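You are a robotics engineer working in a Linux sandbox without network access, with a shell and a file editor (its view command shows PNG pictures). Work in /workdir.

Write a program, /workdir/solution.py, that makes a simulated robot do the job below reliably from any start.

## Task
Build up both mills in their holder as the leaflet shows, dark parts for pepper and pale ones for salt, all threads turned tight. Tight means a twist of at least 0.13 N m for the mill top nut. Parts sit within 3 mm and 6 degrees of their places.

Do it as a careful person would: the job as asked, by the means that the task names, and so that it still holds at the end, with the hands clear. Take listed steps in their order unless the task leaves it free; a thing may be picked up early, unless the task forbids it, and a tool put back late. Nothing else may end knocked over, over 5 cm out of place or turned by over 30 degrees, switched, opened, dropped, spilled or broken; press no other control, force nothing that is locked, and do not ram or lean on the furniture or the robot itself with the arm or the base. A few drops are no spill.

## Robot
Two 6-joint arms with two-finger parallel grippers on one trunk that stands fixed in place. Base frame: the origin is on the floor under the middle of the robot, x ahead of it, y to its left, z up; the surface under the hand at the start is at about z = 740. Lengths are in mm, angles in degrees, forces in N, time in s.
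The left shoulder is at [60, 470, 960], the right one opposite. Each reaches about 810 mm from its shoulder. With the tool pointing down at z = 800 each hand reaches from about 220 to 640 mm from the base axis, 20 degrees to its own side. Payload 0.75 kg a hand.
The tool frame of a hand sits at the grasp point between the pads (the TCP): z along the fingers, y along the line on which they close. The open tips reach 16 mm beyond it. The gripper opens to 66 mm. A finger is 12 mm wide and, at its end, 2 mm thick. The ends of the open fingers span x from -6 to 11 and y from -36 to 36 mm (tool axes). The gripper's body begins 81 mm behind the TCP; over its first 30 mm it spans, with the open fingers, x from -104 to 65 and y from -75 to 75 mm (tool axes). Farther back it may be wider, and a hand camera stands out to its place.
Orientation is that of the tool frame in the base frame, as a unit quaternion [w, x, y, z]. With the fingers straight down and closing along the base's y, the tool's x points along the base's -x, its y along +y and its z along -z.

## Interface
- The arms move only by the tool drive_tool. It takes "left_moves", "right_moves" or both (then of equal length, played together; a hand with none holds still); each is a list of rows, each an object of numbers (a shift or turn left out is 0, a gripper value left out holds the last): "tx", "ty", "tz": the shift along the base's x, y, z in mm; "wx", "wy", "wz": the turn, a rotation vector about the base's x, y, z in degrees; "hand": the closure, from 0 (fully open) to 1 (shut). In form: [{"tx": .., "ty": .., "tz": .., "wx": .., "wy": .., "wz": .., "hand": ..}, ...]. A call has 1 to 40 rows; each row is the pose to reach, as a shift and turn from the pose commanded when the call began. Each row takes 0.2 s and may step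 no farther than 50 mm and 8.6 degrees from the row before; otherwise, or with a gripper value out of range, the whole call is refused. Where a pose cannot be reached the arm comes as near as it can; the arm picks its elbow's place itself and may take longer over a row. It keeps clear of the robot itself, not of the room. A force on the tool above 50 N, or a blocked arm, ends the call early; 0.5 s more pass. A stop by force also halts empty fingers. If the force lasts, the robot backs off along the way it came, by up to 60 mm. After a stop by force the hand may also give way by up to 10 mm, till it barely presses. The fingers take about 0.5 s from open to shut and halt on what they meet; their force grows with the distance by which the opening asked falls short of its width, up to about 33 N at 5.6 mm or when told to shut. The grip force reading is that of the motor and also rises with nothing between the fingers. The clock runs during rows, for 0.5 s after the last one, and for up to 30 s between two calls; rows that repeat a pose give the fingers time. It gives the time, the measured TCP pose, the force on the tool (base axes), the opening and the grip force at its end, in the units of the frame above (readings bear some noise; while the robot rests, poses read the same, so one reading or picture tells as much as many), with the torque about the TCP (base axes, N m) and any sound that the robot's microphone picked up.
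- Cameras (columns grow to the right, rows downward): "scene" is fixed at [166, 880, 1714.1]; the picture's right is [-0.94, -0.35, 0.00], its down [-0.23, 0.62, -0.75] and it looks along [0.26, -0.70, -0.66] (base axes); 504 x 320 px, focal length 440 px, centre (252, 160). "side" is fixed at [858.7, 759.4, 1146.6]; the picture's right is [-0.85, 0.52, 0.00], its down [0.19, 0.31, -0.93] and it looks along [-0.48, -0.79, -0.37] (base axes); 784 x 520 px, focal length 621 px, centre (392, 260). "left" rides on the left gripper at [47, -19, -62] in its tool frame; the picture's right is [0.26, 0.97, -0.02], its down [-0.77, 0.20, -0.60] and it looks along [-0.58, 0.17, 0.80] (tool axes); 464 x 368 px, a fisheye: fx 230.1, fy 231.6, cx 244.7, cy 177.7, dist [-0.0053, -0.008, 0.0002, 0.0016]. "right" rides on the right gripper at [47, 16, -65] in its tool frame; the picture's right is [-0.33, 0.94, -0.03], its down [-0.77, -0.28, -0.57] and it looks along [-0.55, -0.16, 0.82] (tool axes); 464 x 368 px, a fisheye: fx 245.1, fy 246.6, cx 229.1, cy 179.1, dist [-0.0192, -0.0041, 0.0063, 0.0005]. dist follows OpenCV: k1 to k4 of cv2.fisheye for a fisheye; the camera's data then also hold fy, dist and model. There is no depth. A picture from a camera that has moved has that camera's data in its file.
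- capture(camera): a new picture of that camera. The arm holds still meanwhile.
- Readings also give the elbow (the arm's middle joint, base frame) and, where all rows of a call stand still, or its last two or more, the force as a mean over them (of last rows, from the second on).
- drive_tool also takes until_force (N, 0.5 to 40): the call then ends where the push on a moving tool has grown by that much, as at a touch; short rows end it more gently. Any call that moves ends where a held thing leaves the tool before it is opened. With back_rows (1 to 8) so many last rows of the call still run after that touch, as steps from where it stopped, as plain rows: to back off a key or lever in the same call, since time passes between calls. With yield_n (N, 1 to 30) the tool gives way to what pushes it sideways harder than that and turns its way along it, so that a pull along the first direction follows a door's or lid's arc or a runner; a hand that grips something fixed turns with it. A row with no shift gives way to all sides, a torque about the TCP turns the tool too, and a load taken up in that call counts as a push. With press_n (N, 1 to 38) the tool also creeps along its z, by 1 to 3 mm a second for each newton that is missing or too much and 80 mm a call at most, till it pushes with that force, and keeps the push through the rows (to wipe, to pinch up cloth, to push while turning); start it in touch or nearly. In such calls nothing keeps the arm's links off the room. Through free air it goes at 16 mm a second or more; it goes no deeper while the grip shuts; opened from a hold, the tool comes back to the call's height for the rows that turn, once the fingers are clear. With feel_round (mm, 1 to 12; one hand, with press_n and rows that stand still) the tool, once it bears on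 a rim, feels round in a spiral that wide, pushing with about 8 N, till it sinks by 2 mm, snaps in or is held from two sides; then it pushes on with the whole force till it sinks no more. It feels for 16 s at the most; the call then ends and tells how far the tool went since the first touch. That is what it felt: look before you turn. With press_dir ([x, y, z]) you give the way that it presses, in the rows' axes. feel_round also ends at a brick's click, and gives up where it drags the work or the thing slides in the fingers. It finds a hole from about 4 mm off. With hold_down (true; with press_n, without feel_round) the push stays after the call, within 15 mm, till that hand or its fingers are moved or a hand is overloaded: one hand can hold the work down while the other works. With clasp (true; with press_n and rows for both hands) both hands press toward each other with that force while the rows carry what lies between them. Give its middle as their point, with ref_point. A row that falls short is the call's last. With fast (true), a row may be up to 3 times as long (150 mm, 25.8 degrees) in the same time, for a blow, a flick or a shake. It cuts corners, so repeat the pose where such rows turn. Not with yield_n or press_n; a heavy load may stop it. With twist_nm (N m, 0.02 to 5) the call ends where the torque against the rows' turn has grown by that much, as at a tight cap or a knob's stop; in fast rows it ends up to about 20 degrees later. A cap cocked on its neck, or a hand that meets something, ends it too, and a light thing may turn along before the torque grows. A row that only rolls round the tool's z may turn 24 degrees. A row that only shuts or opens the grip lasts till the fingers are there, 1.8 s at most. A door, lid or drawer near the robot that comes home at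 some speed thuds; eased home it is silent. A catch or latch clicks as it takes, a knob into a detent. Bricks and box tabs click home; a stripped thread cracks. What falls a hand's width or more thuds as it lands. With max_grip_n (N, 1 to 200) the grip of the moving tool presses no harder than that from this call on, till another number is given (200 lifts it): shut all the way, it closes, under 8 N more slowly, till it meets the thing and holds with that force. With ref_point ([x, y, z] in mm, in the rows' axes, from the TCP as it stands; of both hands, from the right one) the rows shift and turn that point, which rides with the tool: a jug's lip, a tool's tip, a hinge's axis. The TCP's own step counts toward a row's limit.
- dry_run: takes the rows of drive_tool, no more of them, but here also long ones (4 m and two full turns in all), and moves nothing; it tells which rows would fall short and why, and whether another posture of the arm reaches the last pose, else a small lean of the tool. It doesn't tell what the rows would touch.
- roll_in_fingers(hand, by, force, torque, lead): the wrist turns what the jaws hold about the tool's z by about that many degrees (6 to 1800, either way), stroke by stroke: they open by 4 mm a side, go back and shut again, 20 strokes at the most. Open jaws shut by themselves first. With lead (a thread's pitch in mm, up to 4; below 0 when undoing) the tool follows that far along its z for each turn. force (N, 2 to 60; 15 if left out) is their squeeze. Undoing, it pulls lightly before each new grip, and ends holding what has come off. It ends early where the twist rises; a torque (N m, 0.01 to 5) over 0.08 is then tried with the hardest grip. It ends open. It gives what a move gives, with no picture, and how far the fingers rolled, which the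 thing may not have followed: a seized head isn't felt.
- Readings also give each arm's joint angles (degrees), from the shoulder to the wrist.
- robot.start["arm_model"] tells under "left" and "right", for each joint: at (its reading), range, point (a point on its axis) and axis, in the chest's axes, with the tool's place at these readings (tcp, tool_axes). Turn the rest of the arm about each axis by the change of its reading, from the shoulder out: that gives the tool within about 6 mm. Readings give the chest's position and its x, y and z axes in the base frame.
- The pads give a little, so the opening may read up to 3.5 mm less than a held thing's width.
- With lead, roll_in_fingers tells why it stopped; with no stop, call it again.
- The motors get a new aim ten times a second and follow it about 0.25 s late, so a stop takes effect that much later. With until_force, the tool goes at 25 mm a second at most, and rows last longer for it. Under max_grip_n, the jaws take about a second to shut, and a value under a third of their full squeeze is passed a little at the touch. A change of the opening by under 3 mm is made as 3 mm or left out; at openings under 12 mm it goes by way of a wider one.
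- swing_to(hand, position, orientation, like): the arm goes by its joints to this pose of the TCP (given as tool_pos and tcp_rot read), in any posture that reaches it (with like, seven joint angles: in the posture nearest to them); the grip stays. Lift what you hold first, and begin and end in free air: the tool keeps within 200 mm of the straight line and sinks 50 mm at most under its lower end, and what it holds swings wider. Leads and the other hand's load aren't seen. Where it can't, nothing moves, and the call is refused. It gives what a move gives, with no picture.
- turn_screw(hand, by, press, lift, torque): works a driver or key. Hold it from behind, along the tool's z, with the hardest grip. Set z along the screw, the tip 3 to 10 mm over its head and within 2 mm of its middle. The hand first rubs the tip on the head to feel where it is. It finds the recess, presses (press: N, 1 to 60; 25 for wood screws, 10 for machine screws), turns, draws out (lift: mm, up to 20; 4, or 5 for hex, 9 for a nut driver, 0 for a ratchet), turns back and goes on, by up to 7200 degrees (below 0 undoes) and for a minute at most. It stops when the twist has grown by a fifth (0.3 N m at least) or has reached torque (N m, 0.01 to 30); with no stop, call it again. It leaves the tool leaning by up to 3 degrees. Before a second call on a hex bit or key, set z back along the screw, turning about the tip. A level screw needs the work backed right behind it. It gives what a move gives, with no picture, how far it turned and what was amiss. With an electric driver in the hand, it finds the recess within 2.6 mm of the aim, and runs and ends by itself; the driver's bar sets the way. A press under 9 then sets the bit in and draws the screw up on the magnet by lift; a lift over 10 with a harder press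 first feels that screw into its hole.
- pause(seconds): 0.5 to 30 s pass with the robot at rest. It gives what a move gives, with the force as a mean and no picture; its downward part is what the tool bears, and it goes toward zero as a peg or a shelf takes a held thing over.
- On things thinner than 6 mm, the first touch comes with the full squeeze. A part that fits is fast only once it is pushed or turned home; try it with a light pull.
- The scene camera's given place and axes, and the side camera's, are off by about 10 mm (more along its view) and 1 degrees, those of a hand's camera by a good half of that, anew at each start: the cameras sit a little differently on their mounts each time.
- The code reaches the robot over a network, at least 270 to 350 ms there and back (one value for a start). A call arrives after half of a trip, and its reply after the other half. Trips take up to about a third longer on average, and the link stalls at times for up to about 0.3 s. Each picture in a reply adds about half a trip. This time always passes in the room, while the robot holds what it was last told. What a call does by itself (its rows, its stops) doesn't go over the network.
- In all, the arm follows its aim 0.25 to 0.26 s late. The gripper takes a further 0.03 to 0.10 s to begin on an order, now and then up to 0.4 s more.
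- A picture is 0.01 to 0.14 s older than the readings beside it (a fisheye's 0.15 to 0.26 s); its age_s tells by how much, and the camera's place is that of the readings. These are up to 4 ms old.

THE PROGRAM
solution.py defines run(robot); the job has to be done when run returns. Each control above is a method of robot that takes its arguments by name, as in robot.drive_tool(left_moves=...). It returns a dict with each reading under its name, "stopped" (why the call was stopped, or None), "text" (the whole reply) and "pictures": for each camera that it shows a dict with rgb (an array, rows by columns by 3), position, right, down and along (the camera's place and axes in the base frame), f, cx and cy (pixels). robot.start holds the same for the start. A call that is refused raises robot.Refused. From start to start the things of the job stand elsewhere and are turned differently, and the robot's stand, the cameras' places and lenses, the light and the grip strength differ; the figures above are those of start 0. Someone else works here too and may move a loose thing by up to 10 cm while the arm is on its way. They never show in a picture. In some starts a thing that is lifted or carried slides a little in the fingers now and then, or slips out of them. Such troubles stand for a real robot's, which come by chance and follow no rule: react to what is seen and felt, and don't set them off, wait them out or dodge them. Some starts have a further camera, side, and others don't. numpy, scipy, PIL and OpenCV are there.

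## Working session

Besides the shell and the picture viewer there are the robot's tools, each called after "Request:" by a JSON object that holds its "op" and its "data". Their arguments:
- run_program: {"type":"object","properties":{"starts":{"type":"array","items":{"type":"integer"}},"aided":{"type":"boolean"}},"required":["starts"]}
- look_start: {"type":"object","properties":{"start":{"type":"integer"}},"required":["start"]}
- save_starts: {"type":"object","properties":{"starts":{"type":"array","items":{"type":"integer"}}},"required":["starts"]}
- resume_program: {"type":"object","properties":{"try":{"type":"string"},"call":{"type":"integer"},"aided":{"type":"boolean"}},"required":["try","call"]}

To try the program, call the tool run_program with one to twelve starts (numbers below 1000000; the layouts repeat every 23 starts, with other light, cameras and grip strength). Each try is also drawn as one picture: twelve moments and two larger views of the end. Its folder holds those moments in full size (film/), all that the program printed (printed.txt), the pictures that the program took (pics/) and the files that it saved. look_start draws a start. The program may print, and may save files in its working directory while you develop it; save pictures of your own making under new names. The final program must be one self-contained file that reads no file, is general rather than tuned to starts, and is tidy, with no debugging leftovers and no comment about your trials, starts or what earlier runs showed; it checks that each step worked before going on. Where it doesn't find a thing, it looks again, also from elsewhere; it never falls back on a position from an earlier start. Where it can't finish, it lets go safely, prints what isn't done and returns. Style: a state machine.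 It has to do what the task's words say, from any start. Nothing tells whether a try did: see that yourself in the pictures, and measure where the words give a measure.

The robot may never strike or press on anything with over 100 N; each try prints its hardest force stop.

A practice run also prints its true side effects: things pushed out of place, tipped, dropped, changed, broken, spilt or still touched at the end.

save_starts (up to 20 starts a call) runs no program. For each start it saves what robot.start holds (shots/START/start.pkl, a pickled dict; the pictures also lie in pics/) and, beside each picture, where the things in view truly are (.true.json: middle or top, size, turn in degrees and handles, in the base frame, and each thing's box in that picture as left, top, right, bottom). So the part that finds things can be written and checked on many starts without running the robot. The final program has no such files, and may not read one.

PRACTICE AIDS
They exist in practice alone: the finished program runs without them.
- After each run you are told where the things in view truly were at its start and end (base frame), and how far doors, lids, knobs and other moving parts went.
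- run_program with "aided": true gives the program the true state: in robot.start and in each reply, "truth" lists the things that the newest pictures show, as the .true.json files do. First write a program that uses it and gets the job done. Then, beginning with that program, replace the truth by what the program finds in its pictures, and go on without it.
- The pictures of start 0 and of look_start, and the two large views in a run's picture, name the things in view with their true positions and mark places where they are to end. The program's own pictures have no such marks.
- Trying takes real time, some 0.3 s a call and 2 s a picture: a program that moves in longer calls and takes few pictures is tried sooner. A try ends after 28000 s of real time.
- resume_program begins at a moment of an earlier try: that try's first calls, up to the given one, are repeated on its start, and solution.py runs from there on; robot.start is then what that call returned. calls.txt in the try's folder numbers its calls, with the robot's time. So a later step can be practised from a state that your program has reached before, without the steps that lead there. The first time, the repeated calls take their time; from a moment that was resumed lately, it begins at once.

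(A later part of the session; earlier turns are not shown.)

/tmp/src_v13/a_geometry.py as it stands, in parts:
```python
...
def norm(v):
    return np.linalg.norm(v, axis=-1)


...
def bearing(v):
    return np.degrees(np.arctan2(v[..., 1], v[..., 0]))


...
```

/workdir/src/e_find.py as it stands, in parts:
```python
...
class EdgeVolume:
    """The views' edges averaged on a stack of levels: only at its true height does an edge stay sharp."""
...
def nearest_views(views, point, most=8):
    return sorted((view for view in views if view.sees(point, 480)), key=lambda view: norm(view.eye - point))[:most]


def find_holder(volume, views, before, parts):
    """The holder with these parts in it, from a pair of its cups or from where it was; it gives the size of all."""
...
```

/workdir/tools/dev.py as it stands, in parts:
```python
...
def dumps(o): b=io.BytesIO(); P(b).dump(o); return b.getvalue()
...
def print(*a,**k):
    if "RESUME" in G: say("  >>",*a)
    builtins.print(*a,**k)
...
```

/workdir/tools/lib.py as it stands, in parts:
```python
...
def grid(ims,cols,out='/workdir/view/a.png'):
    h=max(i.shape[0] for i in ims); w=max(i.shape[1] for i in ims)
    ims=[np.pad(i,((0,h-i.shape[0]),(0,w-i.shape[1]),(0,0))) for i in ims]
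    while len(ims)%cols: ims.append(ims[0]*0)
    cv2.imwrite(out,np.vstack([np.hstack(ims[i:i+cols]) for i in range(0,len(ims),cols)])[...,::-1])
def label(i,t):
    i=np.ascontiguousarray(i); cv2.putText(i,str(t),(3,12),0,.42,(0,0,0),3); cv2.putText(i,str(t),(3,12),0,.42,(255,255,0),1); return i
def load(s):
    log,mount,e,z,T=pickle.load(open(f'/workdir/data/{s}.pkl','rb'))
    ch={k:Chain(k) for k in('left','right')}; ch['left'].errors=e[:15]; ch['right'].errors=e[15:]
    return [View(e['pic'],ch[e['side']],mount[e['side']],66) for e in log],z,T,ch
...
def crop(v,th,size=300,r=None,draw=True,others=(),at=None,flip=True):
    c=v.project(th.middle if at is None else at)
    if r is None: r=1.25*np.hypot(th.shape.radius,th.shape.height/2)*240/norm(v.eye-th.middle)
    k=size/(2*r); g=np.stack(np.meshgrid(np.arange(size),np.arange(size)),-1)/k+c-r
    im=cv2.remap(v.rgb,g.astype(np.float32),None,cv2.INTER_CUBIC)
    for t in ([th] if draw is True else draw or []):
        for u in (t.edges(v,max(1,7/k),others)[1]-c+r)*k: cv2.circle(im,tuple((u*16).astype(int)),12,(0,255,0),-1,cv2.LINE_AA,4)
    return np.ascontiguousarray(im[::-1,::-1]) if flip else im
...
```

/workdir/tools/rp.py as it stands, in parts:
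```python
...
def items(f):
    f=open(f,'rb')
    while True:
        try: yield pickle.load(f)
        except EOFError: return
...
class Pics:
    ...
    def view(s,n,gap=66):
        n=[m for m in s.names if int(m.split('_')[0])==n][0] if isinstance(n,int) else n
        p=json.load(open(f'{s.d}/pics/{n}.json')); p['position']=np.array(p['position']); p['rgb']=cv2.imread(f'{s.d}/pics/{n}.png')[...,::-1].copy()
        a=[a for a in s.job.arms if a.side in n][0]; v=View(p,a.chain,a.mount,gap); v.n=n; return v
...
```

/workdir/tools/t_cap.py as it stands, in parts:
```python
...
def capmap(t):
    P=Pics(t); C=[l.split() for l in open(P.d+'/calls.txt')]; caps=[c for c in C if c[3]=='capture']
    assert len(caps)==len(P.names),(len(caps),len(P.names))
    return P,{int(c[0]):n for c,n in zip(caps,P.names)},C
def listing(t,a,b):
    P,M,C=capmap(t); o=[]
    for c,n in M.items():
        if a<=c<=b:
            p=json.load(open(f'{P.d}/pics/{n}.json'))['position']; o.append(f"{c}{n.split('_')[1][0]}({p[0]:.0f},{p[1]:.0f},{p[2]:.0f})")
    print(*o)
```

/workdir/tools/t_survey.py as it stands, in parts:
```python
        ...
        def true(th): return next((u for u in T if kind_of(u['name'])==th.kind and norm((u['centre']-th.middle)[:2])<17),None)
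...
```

Request:
{"op": "save_starts", "data": {"starts": [127,130,131]}}

```text
shots/127: start.pkl, pics/000_scene.true.json, pics/000_right.true.json, pics/000_left.true.json, pics/000_side.true.json
shots/130: start.pkl, pics/000_scene.true.json, pics/000_right.true.json, pics/000_left.true.json, pics/000_side.true.json
shots/131: start.pkl, pics/000_scene.true.json, pics/000_right.true.json, pics/000_left.true.json, pics/000_side.true.json
```

```bash
cd /workdir && cmp solution.py runs/058_start121/solution.py && echo same && wc solution.py && ls runs | tail -12 && for s in 127 130 131; do echo "== $s"; cat runs/060_start$s/printed.txt | head -60; done; cat tools/t_cap.py
```

```text
same
  2026  13569 106701 solution.py
058_start120
058_start121
058_start122
058_start123
060_start124
060_start125
060_start126
060_start127
060_start128
060_start129
060_start130
060_start131
== 127
pepper nut: tight, the wrist read 0.38 N m
salt nut: tight, the wrist read 0.34 N m
pepper mill: built up and tight
salt mill: built up and tight
== 130
tow: the holder isn't where it should be
salt nut: tight, the wrist read 0.37 N m
pepper nut: tight, the wrist read 0.37 N m
pepper mill: built up and tight
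salt mill: built up and tight
== 131
tow: the holder isn't where it should be
salt nut: tight, the wrist read 0.34 N m
pepper nut: tight, the wrist read 0.36 N m
pepper mill: built up and tight
salt mill: built up and tight
from rp import *
def capmap(t):
    P=Pics(t); C=[l.split() for l in open(P.d+'/calls.txt')]; caps=[c for c in C if c[3]=='capture']
    assert len(caps)==len(P.names),(len(caps),len(P.names))
    return P,{int(c[0]):n for c,n in zip(caps,P.names)},C
def listing(t,a,b):
    P,M,C=capmap(t); o=[]
    for c,n in M.items():
        if a<=c<=b:
            p=json.load(open(f'{P.d}/pics/{n}.json'))['position']; o.append(f"{c}{n.split('_')[1][0]}({p[0]:.0f},{p[1]:.0f},{p[2]:.0f})")
    print(*o)
```

```bash
cd /workdir/tools && cat rp.py | head -80; for s in 127 130 131; do echo == $s; python3 -c "
import json
d=json.load(open('/workdir/shots/$s/pics/000_scene.true.json'))
print(json.dumps(d)[:1800])
"; done; grep -n "^def find_holder" -A25 ../solution.py; grep -n "def crop\|def label\|def grid" -A10 *.py | head -70
```

```text
# replay of recorded tries, and a kinematic stand-in for the robot
from lib import *
import lib
exec(open('/workdir/tools/dev.py').read(),lib.__dict__); from lib import *
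def items(f):
    f=open(f,'rb')
    while True:
        try: yield pickle.load(f)
        except EOFError: return
def folder(t): return glob.glob(f'/workdir/runs/*{t}')[-1]
def decode(r):
    if r.get('pictures'): r={**r,'pictures':{k:{**p,'rgb':cv2.imdecode(p['rgb'],1)} for k,p in r['pictures'].items()}}
    return r
START=decode(next(items(folder('021_start5')+'/calls.pkl'))[3])
class Replay:
    class Refused(Exception): pass
    def __init__(s,t,n=0,upto=1e9):
        s.C={c[0]:c for c in items(folder(t)+'/calls.pkl')}; s.n=n; s.start=decode(s.C[min(s.C)][3]); s.upto=upto; s.st=None; s.pic={}
    def __getattr__(s,name):
        def call(**kw):
            s.n+=1
            if s.n in s.C and s.n<=s.upto and s.C[s.n][1]==name: return decode(s.C[s.n][3])
            s.upto=0; job=s.job; r={'stopped':'torque grew' if 'twist_nm' in kw and job.strokes>1 else None,'text':''}
            for a in job.arms:
                p,A=a.chain.forward(a.q); gap=a.gap
                if a.side+'_moves' in kw:
                    p,A=a.chain.forward(a.command); rows=kw[a.side+'_moves']; m=rows[-1]; v=np.array([[x[k] for k in('tx','ty','tz','wx','wy','wz')] for x in rows])
                    assert norm(np.diff(np.r_[v[:1]*0,v],axis=0)[:,:3]).max()<50
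                    c=a.chain.inverse(p+v[-1,:3],turn(v[-1,3:])@A); p,A=a.chain.forward(np.clip(a.q,c+a.lag(c)[1],c+a.lag(c)[0]))
                    if 'hand' in m: gap=(job.grip.width-.7 if job.release!=66 else 47) if m['hand']==1 else 44 if m['hand']<0.1 and len(rows)>5 and not v.any() else 66-66*m['hand']
                if kw.get('hand')==a.side: p,A=a.chain.forward(a.command)
                x,y,z,w=Rotation.from_matrix(A).as_quat(); r.update({a.side+'_moment':[0,0,.3],a.side+'_tool_pos':p,a.side+'_tcp_rot':[w,x,y,z],a.side+'_finger_gap':gap})
                if kw.get('camera')==a.side:
                    pic=START['pictures'][a.side]; B=A@a.mount[1]
                    r['pictures']={a.side:{**pic,'position':p+A@a.mount[0],'right':B[:,0],'down':B[:,1],'along':B[:,2]}}
            return r
        return call
def job_at(t,n,k=0):
    """The job as it was at the last state change up to call n."""
    S=[e for e in items(folder(t)+'/states.pkl') if e[0]<=n]; m,name,b=[e for e in S if e[0]==S[-1][0]][k]; R=Replay(t,m); job=R.job=refresh(loads(b,R),START); return job,getattr(job,name)
def view_at(job,n):
    C=job.robot.C; side=C[n][2]['camera']; a=[a for a in job.arms if a.side==side][0]
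    gap=next(C[i][3][side+'_finger_gap'] for i in range(n,-1,-1) if side+'_finger_gap' in C[i][3])
    v=View(decode(C[n][3])['pictures'][side],a.chain,a.mount,gap); v.truth=C[n][3].get('truth'); v.n=n; return v
def captures(job,a,b): return [n for n,c in job.robot.C.items() if a<=n<=b and c[1]=='capture']
def moves(t):
    """(n, side, commands of the rows, q before, q after) of all drive calls."""
    S={e[0]:e[2] for e in items(folder(t)+'/states.pkl')}; out=[]; cmd={}; q={}
    for n,name,kw,r in items(folder(t)+'/calls.pkl'):
        for side in('left','right'):
            ch=Chain(side)
            if side+'_tool_pos' not in r: continue
            q1=ch.inverse(*read_pose(r,side))
            if name=='swing_to' and kw['hand']==side: cmd[side]=np.delete(kw['like'],2)
            if side+'_moves' in kw:
                p,A=ch.forward(cmd[side]); cs=np.array([cmd[side]]+[ch.inverse(p+[m['tx'],m['ty'],m['tz']],turn([m['wx'],m['wy'],m['wz']])@A) for m in kw[side+'_moves']]); cmd[side]=cs[-1]; out.append((n,side,cs,q[side],q1))
            q[side]=q1
        if n in S: cmd={a.side:a.command for a in loads(S[n],None).arms}
    return out
def survey_at(t,n):
    """job before the survey that ends at call n (calibrated), its views, the true things."""
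    job,_=job_at(t,n); S=[e[0] for e in items(folder(t)+'/states.pkl') if e[0]<n and e[1]=='survey']; V=[view_at(job,i) for i in captures(job,S[-1]+1,n)]; T=[]
    for v in V:
        T+=[u for u in v.truth or [] if kind_of(u['name']) and not any(norm(np.subtract(u['centre'],o['centre']))<3 and o['name']==u['name'] for o in T)]
    return job,V,T
class Pics:
    """The views of a try of the clean program, calibrated from its first survey."""
    def __init__(s,t):
        s.d=folder(t); n=s.d.split('start')[-1]
        class R: start=pickle.load(open(f'/workdir/shots/{n}/start.pkl','rb'))
        s.job=Job(R); s.names=sorted((os.path.basename(p)[:-4] for p in glob.glob(s.d+'/pics/*.png')),key=lambda n:int(n.split('_')[0]))[4:]
        f=f'/workdir/data/cal_{t}.pkl'; ch=[a.chain for a in s.job.arms]
        if not os.path.exists(f):
            V=[s.view(n) for n in s.names[:28]]; z=TABLE
            for _ in range(2): z,k=calibrate(ch,V,z)
            pickle.dump(([c.errors for c in ch],z),open(f,'wb'))
        E,s.job.table=pickle.load(open(f,'rb'))
        for c,e in zip(ch,E): c.errors=e
    def view(s,n,gap=66):
        n=[m for m in s.names if int(m.split('_')[0])==n][0] if isinstance(n,int) else n
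== 127
{"time_s": 0.0, "things": [{"name": "mill holder", "centre": [511.0, -68.0, 750.0], "size": [202.0, 96.0, 29.0], "yaw": -93.0, "tilt": 0, "foot_top_z": [736.0, 765.0], "box": [175, 153, 234, 209]}, {"name": "pepper grinder shaft", "centre": [574.0, 104.0, 820.0], "size": [25.0, 24.0, 153.0], "yaw": -134.0, "tilt": 0, "foot_top_z": [743.0, 896.0], "box": [219, 205, 228, 230]}, {"name": "pepper grinder ring", "centre": [607.0, 320.0, 744.0], "size": [34.0, 34.0, 15.0], "yaw": 69.0, "tilt": 0, "foot_top_z": [736.0, 751.0], "box": [260, 282, 273, 297]}, {"name": "mill spring", "centre": [402.0, 330.0, 749.0], "size": [11.0, 11.0, 27.0], "yaw": 127.0, "tilt": 0, "foot_top_z": [736.0, 763.0]}, {"name": "pepper mill body", "centre": [497.0, 277.0, 794.0], "size": [48.0, 48.0, 101.0], "yaw": 99.0, "tilt": 0, "foot_top_z": [743.0, 845.0], "box": [274, 230, 295, 259]}, {"name": "shaft guide", "centre": [411.0, 120.0, 752.0], "size": [36.0, 36.0, 16.0], "yaw": -116.0, "tilt": 0, "foot_top_z": [743.0, 760.0], "box": [259, 192, 271, 203]}, {"name": "pepper mill head", "centre": [412.0, 261.0, 761.0], "size": [47.0, 47.0, 35.0], "yaw": 140.0, "tilt": 0, "foot_top_z": [743.0, 778.0], "box": [290, 217, 307, 235]}, {"name": "salt grinder shaft", "centre": [591.0, -308.0, 820.0], "size": [25.0, 24.0, 153.0], "yaw": 92.0, "tilt": 0, "foot_top_z": [743.0, 896.0], "box": [130, 122, 147, 152]}, {"name": "salt grinder ring", "centre": [535.0, -315.0, 751.0], "size": [34.0, 34.0, 15.0], "yaw": 69.0, "tilt": 0, "foot_top_z": [743.0, 759.0], "box": [150, 135, 161, 145]}, {"name": "salt mill body", "centre": [588.0, -469.0, 794.0], "size": [48.0, 48.0, 101.0], "yaw": -35.0, "tilt": 0, "foot_top_z": [743.0, 845.0], "box": [104, 102, 128, 131]}, {"name": "shaft guide", "centre": [434.0, -286.0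, 752
== 130
{"time_s": 0.0, "things": [{"name": "mill holder", "centre": [473.0, -30.0, 746.0], "size": [202.0, 96.0, 29.0], "yaw": -17.0, "tilt": 0, "foot_top_z": [732.0, 761.0], "box": [245, 144, 324, 197]}, {"name": "pepper grinder shaft", "centre": [576.0, -189.0, 816.0], "size": [25.0, 24.0, 153.0], "yaw": 129.0, "tilt": 0, "foot_top_z": [739.0, 892.0], "box": [280, 97, 288, 130]}, {"name": "pepper grinder ring", "centre": [479.0, 404.0, 739.0], "size": [34.0, 34.0, 15.0], "yaw": 155.0, "tilt": 0, "foot_top_z": [732.0, 747.0], "box": [138, 265, 158, 286]}, {"name": "mill spring", "centre": [483.0, 166.0, 753.0], "size": [11.0, 11.0, 27.0], "yaw": -137.0, "tilt": 0, "foot_top_z": [739.0, 766.0], "box": [227, 196, 233, 209]}, {"name": "pepper mill body", "centre": [498.0, 234.0, 790.0], "size": [48.0, 48.0, 101.0], "yaw": 180.0, "tilt": 0, "foot_top_z": [739.0, 841.0], "box": [189, 176, 216, 229]}, {"name": "shaft guide", "centre": [415.0, 271.0, 748.0], "size": [36.0, 36.0, 16.0], "yaw": 85.0, "tilt": 0, "foot_top_z": [739.0, 756.0], "box": [213, 240, 232, 255]}, {"name": "pepper mill head", "centre": [410.0, 340.0, 757.0], "size": [47.0, 47.0, 35.0], "yaw": -145.0, "tilt": 0, "foot_top_z": [739.0, 774.0], "box": [186, 252, 213, 282]}, {"name": "salt grinder shaft", "centre": [590.0, 188.0, 816.0], "size": [25.0, 24.0, 153.0], "yaw": -41.0, "tilt": 0, "foot_top_z": [739.0, 892.0], "box": [182, 136, 190, 192]}, {"name": "salt grinder ring", "centre": [484.0, -284.0, 747.0], "size": [34.0, 34.0, 15.0], "yaw": 97.0, "tilt": 0, "foot_top_z": [739.0, 755.0], "box": [321, 121, 334, 131]}, {"name": "mill spring", "centre": [653.0, -139.0, 745.0], "size": [11.0, 11.0, 27.0], "yaw": 124.0, "tilt": 0, "foot_top_z": [732.0, 759.0], "box": [250, 123, 255, 133]}, {"name": "salt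 mill body", 
== 131
{"time_s": 0.0, "things": [{"name": "mill holder", "centre": [503.0, -99.0, 745.0], "size": [196.0, 93.0, 28.0], "yaw": 152.0, "tilt": 0, "foot_top_z": [731.0, 759.0], "box": [227, 146, 286, 192]}, {"name": "pepper grinder shaft", "centre": [664.0, 83.0, 813.0], "size": [24.0, 24.0, 148.0], "yaw": 139.0, "tilt": 0, "foot_top_z": [739.0, 887.0], "box": [155, 140, 170, 180]}, {"name": "pepper grinder ring", "centre": [606.0, 177.0, 746.0], "size": [32.0, 32.0, 15.0], "yaw": 4.0, "tilt": 0, "foot_top_z": [739.0, 754.0], "box": [146, 204, 161, 219]}, {"name": "mill spring", "centre": [600.0, 331.0, 744.0], "size": [11.0, 11.0, 26.0], "yaw": -10.0, "tilt": 0, "foot_top_z": [731.0, 757.0], "box": [101, 253, 109, 262]}, {"name": "pepper mill body", "centre": [555.0, 72.0, 788.0], "size": [47.0, 47.0, 98.0], "yaw": 18.0, "tilt": 0, "foot_top_z": [739.0, 837.0], "box": [184, 166, 208, 205]}, {"name": "shaft guide", "centre": [473.0, 211.0, 747.0], "size": [35.0, 35.0, 16.0], "yaw": 176.0, "tilt": 0, "foot_top_z": [739.0, 755.0], "box": [174, 245, 190, 260]}, {"name": "pepper mill head", "centre": [616.0, 253.0, 756.0], "size": [46.0, 46.0, 34.0], "yaw": -129.0, "tilt": 0, "foot_top_z": [739.0, 772.0], "box": [115, 218, 137, 240]}, {"name": "salt grinder shaft", "centre": [624.0, -326.0, 813.0], "size": [24.0, 24.0, 148.0], "yaw": 47.0, "tilt": 0, "foot_top_z": [739.0, 887.0]}, {"name": "salt grinder ring", "centre": [491.0, -265.0, 746.0], "size": [32.0, 32.0, 15.0], "yaw": -1.0, "tilt": 0, "foot_top_z": [739.0, 754.0], "box": [296, 129, 300, 140]}, {"name": "mill spring", "centre": [415.0, -444.0, 744.0], "size": [11.0, 11.0, 26.0], "yaw": 32.0, "tilt": 0, "foot_top_z": [731.0, 757.0], "box": [345, 110, 350, 118]}, {"name": "salt mill body", "centre": [591.0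, -396.0, 788.0], "s
649:def find_holder(volume, views, before, parts):
650-    """The holder with these parts in it, from a pair of its cups or from where it was; it gives the size of all."""
651-    cups = [middle for middle, _ in volume.search(CUP, 1.01, [(21.5, np.eye(3))], 8)]
652-    guesses, found = [copy.copy(before)] if before else [], []
653-    for pepper, salt in itertools.permutations(cups, 2):
654-        scale, axes = norm(salt - pepper) / 104.6, turn(bearing(salt - pepper) * Z)
655-        if 0.9 < scale < 1.12:
656-            middle = (pepper + salt) / 2 - axes @ [0, 5.5, 21.5]
657-            guesses.append(Thing("holder", middle, axes, before.scale if before else scale))
658-    for holder in guesses:
659-        near = nearest_views(views, holder.middle, 14)
660-        others = [part.moved(holder.world(before.local(part.middle)) - part.middle, np.eye(3)) for part in parts]
661-        if near:
662-            found.append(fit(holder, near, 3, 0, stretch=0 if before else 0.02, spin=2, others=others))
663-    return max((holder for holder in found if holder.margin > 0.13), key=lambda holder: holder.margin, default=None)
664-
665-
666-def still_stands(stack, views):
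667-    """Whether the views of either hand show one of a mill's tall parts, if it has any."""
668-    margins = []
669-    for chain in {view.chain for view in views}:
670-        near = nearest_views([view for view in views if view.chain is chain], stack[0].middle + 70 * Z)
671-        margins += [fit(copy.copy(part), near, 2, 2, others=[other for other in stack if other is not part]).margin
672-                    for part in stack if near and part.kind in ("shaft", "body", "head")]
673-    return max(margins, default=1) > 0.075
674-
lib.py:5:def grid(ims,cols,out='/workdir/view/a.png'):
lib.py-6-    h=max(i.shape[0] for i in ims); w=max(i.shape[1] for i in ims)
lib.py-7-    ims=[np.pad(i,((0,h-i.shape[0]),(0,w-i.shape[1]),(0,0))) for i in ims]
lib.py-8-    while len(ims)%cols: ims.append(ims[0]*0)
lib.py-9-    cv2.imwrite(out,np.vstack([np.hstack(ims[i:i+cols]) for i in range(0,len(ims),cols)])[...,::-1])
lib.py:10:def label(i,t):
lib.py-11-    i=np.ascontiguousarray(i); cv2.putText(i,str(t),(3,12),0,.42,(0,0,0),3); cv2.putText(i,str(t),(3,12),0,.42,(255,255,0),1); return i
lib.py-12-def load(s):
lib.py-13-    log,mount,e,z,T=pickle.load(open(f'/workdir/data/{s}.pkl','rb'))
lib.py-14-    ch={k:Chain(k) for k in('left','right')}; ch['left'].errors=e[:15]; ch['right'].errors=e[15:]
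lib.py-15-    return [View(e['pic'],ch[e['side']],mount[e['side']],66) for e in log],z,T,ch
lib.py-16-def have(): return sorted(int(os.path.basename(f)[:-4]) for f in glob.glob('/workdir/data/[0-9]*.pkl'))
lib.py:17:def crop(v,th,size=300,r=None,draw=True,others=(),at=None,flip=True):
lib.py-18-    c=v.project(th.middle if at is None else at)
lib.py-19-    if r is None: r=1.25*np.hypot(th.shape.radius,th.shape.height/2)*240/norm(v.eye-th.middle)
lib.py-20-    k=size/(2*r); g=np.stack(np.meshgrid(np.arange(size),np.arange(size)),-1)/k+c-r
lib.py-21-    im=cv2.remap(v.rgb,g.astype(np.float32),None,cv2.INTER_CUBIC)
lib.py-22-    for t in ([th] if draw is True else draw or []):
lib.py-23-        for u in (t.edges(v,max(1,7/k),others)[1]-c+r)*k: cv2.circle(im,tuple((u*16).astype(int)),12,(0,255,0),-1,cv2.LINE_AA,4)
lib.py-24-    return np.ascontiguousarray(im[::-1,::-1]) if flip else im
lib.py-25-def kind_of(n): return next((k for k in('guide','shaft','spring','ring','body','head','nut','holder') if k in n),None)
lib.py-26-def truths(s,V,z,T):
lib.py-27-    """True things in the calibrated frame (gauge from rings, guides and heads)."""
```

```bash
cd /workdir/tools && ./py <<'E'
from t_cap import *
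ims=[]
for t in('060_start130','060_start131'):
    P,M,C=capmap(t); N=P.names
    print(t,len(N)); 
    first=[c for c in C if c[3]=='drive_tool'][:3]
    print(' first drives',[ (c[0],c[1]) for c in first]); inv={n:c for c,n in M.items()}
    print(' calls of N28,N57',inv[N[28]],inv[N[57]])
    H=[]
    for a,b in((0,28),(29,57)):
        V=[P.view(n) for n in N[a:b]]
        h=find_holder(EdgeVolume(V,P.job.table),V,None,[]); H.append(h)
        print('  survey',a,np.round(h.middle,1),round(bearing(h.axes[:,0]),1),round(h.margin,2))
    print('  moved',round(norm(H[0].middle-H[1].middle),1))
    V=[P.view(n) for n in N[0:28]]; v0=nearest_views(V,H[0].middle,1)[0]
    V=[P.view(n) for n in N[29:57]]; v1=nearest_views(V,H[1].middle,1)[0]
    ims+=[label(crop(v0,H[0],400,r=190),t[-3:]+' survey 1'),label(crop(P.view(N[28]),H[0],400,r=190),'look before grip, outline of survey 1'),label(crop(v1,H[1],400,r=190),'survey 2'),label(crop(P.view(N[57]),H[1],400,r=190),'look before grip, outline of survey 2')]
grid(ims,4)
E
sed -n 55,75p ../runs/060_start130/calls.txt | cut -c1-200
```

```text
060_start130 203
 first drives [('2', '3.6'), ('4', '7.7'), ('5', '10.7')]
 calls of N28,N57 69 138
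  survey 0 [472.8 -30.2 731.7] -17.3 0.26
  survey 29 [391.1 -22.4 732.2] -17.6 0.25
  moved 82.0
060_start131 199
 first drives [('2', '4.0'), ('4', '7.6'), ('5', '10.6')]
 calls of N28,N57 69 138
  survey 0 [499.4 -96.9 730.5] 151.7 0.34
  survey 29 [449.3 -23.  730.4] 151.3 0.33
  moved 89.2
55 92.3 s drive_tool
56 92.6 s capture
57 95.2 s drive_tool
58 95.5 s capture
59 99.2 s drive_tool
60 99.5 s capture
61 101.7 s drive_tool
62 102.1 s capture
63 103.8 s drive_tool
64 104.2 s capture
65 109.2 s drive_tool
66 110.8 s drive_tool
67 145.7 s drive_tool
68 148.9 s drive_tool
69 149.3 s capture
70 150.5 s swing_to
71 151.8 s drive_tool
72 153.3 s swing_to
73 157.4 s drive_tool
74 160.2 s drive_tool
75 160.5 s capture
```

View /workdir/view/a.png

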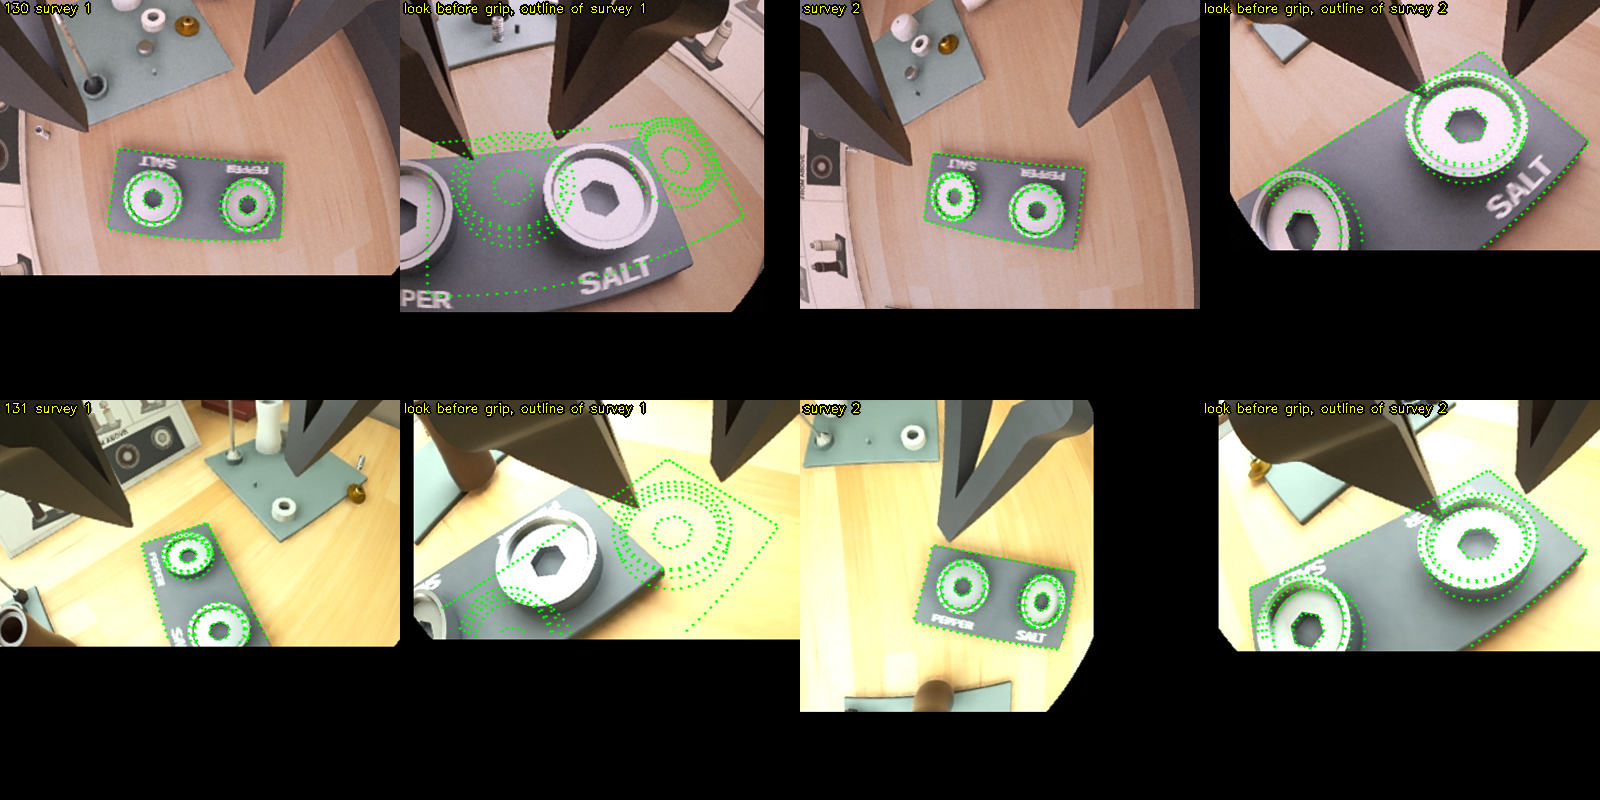

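```bash
cd /workdir/tools && ./py <<'E'
from t_cap import *
listing('060_start127',69,420)
E
ls ../runs/060_start127 ../runs/060_start127/film; python3 - <<'E'
import json,glob
for f in glob.glob('/workdir/shots/127/pics/*.true.json'):
    for t in json.load(open(f))['things']:
        if 'spring' in t['name']: print(f[-22:],t)
E
```

```text
69r(473,-141,880) 91r(262,-113,1008) 93r(168,-73,1006) 98l(555,246,866) 100l(528,213,842) 108l(536,192,849) 111l(251,139,844) 113l(307,135,850) 116l(277,139,836) 128l(208,120,901) 130l(233,133,900) 135r(475,-233,864) 137r(488,-272,841) 145r(513,-280,847) 149r(307,-141,847) 151r(253,-150,845) 154r(277,-144,839) 166r(236,-145,898) 168r(209,-130,898) 171r(487,-207,858) 173r(474,-243,828) 181r(488,-254,832) 184r(213,-114,963) 186r(184,-55,1057) 204r(199,-87,856) 213r(329,-132,855) 215r(306,-150,851) 220l(594,443,850) 222l(567,416,819) 230l(570,401,826) 233l(316,135,970) 235l(356,88,973) 254l(336,109,846) 262l(256,146,857) 264l(287,145,859) 269r(490,-344,863) 271r(462,-369,833) 279r(468,-387,839) 283r(353,14,975) 285r(327,-22,973) 312r(261,-22,893) 314r(232,-9,893) 319l(449,441,859) 321l(412,435,828) 329l(409,420,836) 332l(329,3,979) 334l(339,-16,988) 360l(190,-39,900) 362l(210,-15,898) 365l(553,335,972) 367l(518,347,936) 375l(513,342,938) 378l(288,122,1073) 380l(336,60,1069) 400l(320,99,937) 413l(206,120,934) 415l(234,134,935) 420r(505,-467,966)
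../runs/060_start127:
calls.txt
film
film.png
pics
printed.txt
solution.py

../runs/060_start127/film:
00_0s.png
01_36s.png
02_81s.png
03_156s.png
04_275s.png
05_383s.png
06_584s.png
07_802s.png
08_990s.png
09_1164s.png
10_1435s.png
11_1647s.png
ics/000_side.true.json {'name': 'mill spring', 'centre': [402.0, 330.0, 749.0], 'size': [11.0, 11.0, 27.0], 'yaw': 127.0, 'tilt': 0, 'foot_top_z': [736.0, 763.0], 'box': [364, 388, 373, 410]}
cs/000_scene.true.json {'name': 'mill spring', 'centre': [402.0, 330.0, 749.0], 'size': [11.0, 11.0, 27.0], 'yaw': 127.0, 'tilt': 0, 'foot_top_z': [736.0, 763.0]}
cs/000_right.true.json {'name': 'mill spring', 'centre': [402.0, 330.0, 749.0], 'size': [11.0, 11.0, 27.0], 'yaw': 127.0, 'tilt': 0, 'foot_top_z': [736.0, 763.0], 'box': [497, 86, 511, 100]}
ics/000_left.true.json {'name': 'mill spring', 'centre': [402.0, 330.0, 749.0], 'size': [11.0, 11.0, 27.0], 'yaw': 127.0, 'tilt': 0, 'foot_top_z': [736.0, 763.0], 'box': [375, 109, 393, 126]}
```

View /workdir/runs/060_start127/film.png

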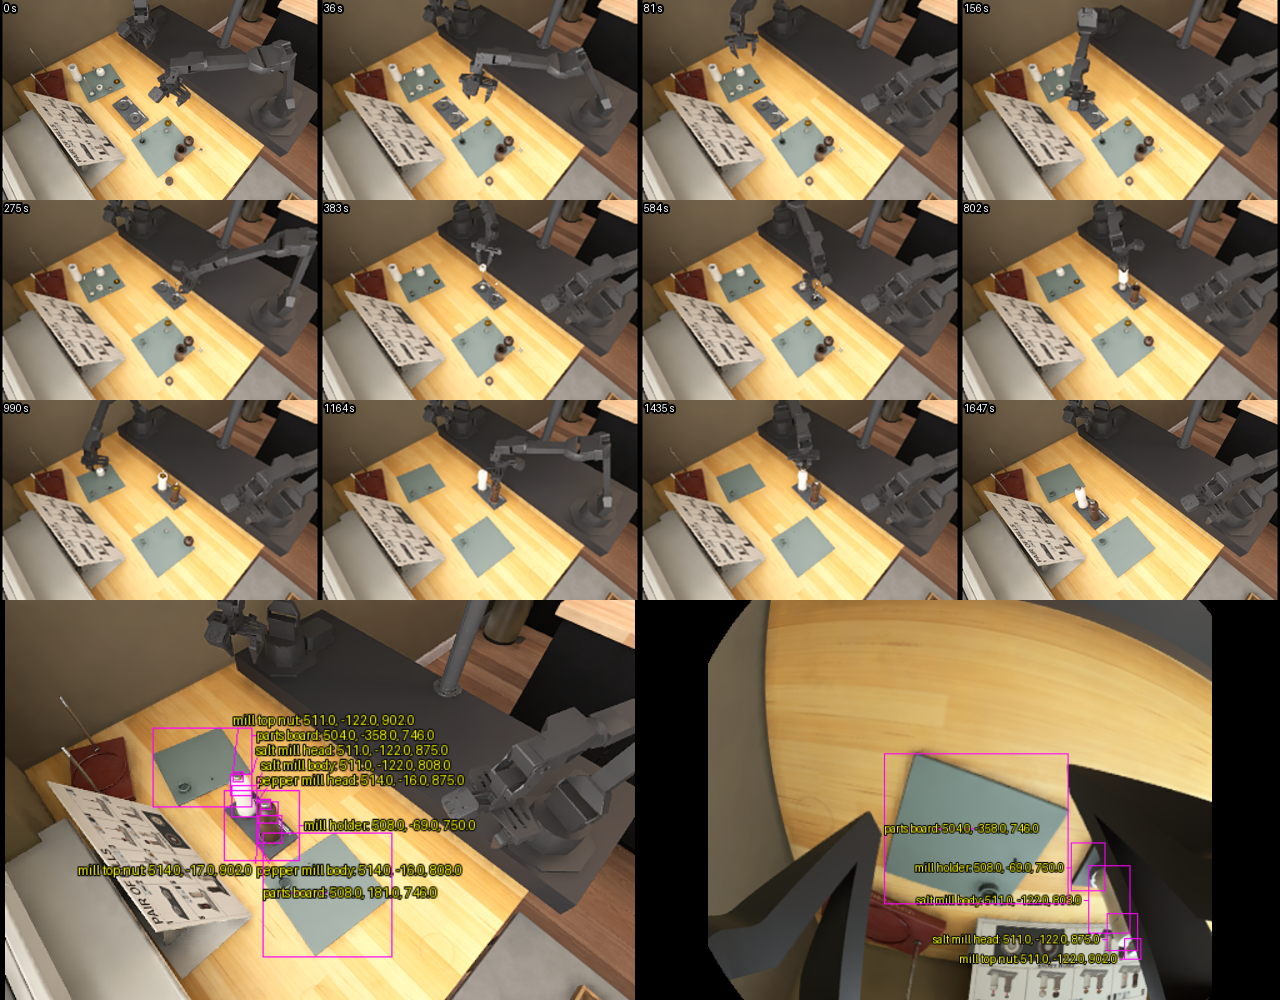

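```bash
cd /workdir/tools && ./py <<'E'
from t_cap import *
P,M,C=capmap('060_start127')
ims=[]
for c in (271,279,312,314,321,329,360,362):
    im=cv2.imread(f'{P.d}/pics/{M[c]}.png')[...,::-1]
    im=cv2.resize(np.ascontiguousarray(im[::-1,::-1]),None,fx=1.0,fy=1.0)
    ims.append(label(im,f'call {c} {M[c]}'))
grid(ims,4)
E
```

```text
(no output)
```

View /workdir/view/a.png

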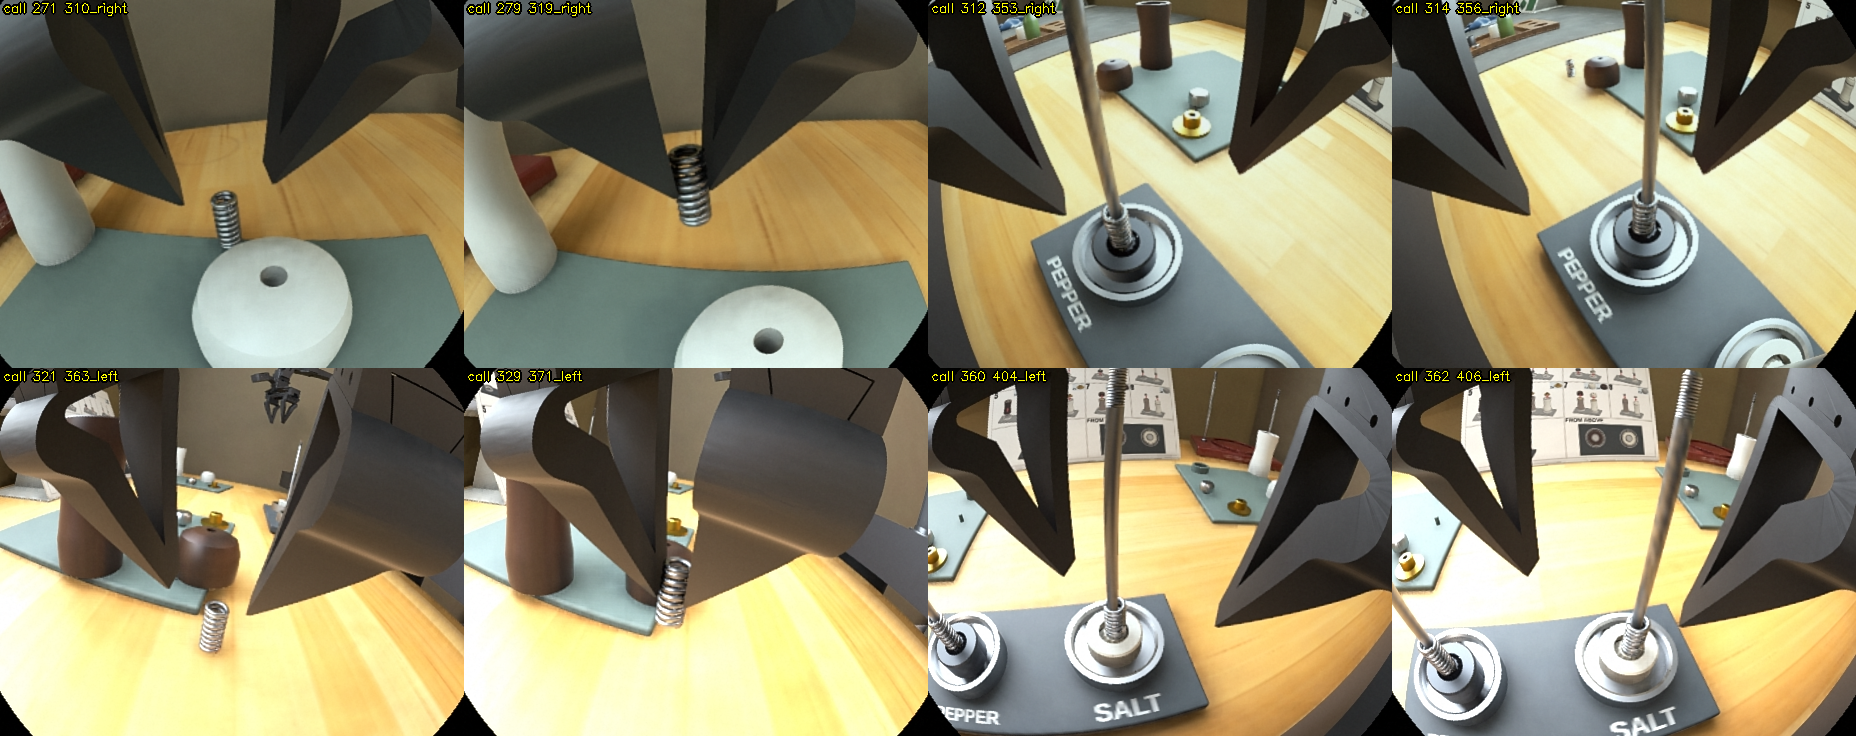

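```bash
cd /workdir && python3 -m py_compile solution.py && for d in runs/058_* runs/060_*; do cmp -s solution.py $d/solution.py && echo -n "same " || echo -n "DIFF($d) "; done; echo; grep -n "^import\|^from" solution.py; grep -n -i "open(\|truth\|pickle\|imwrite\|np.save\|np.load" solution.py | head; grep -h "wrist read" runs/058_*/printed.txt runs/060_*/printed.txt | awk '{print $7}' | sort | sed -n '1p;$p'; grep -c "built up and tight" runs/058_*/printed.txt runs/060_*/printed.txt; grep -v "tight" runs/058_*/printed.txt runs/060_*/printed.txt
```

```text
same same same same same same same same same same same same same same same 
8:import collections
9:import copy
10:import itertools
12:import cv2
13:import numpy as np
14:from scipy.spatial.transform import Rotation
0.26
0.46
runs/058_start116/printed.txt:2
runs/058_start117/printed.txt:2
runs/058_start118/printed.txt:2
runs/058_start120/printed.txt:2
runs/058_start121/printed.txt:2
runs/058_start122/printed.txt:2
runs/058_start123/printed.txt:2
runs/060_start124/printed.txt:2
runs/060_start125/printed.txt:2
runs/060_start126/printed.txt:2
runs/060_start127/printed.txt:2
runs/060_start128/printed.txt:2
runs/060_start129/printed.txt:2
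runs/060_start130/printed.txt:2
runs/060_start131/printed.txt:2
runs/058_start116/printed.txt:tow: the holder isn't where it should be
runs/058_start116/printed.txt:pick: the guide isn't where it was
runs/058_start121/printed.txt:tow: the holder isn't where it should be
runs/058_start122/printed.txt:tow: the holder isn't where it should be
runs/058_start122/printed.txt:run_down: stopped in row 4 (left hand): the held thing left the tool; the commanded pose is now the measured one
runs/058_start123/printed.txt:study: no clear way for the hand
runs/058_start123/printed.txt:study: no clear way for the hand
runs/060_start125/printed.txt:pick: the nut isn't where it was
runs/060_start125/printed.txt:pick: the nut isn't where it was
runs/060_start126/printed.txt:put_back: the holder isn't where it should be
runs/060_start128/printed.txt:aim: the shaft isn't where it was
runs/060_start128/printed.txt:put_back: the holder isn't where it should be
runs/060_start130/printed.txt:tow: the holder isn't where it should be
runs/060_start131/printed.txt:tow: the holder isn't where it should be
```

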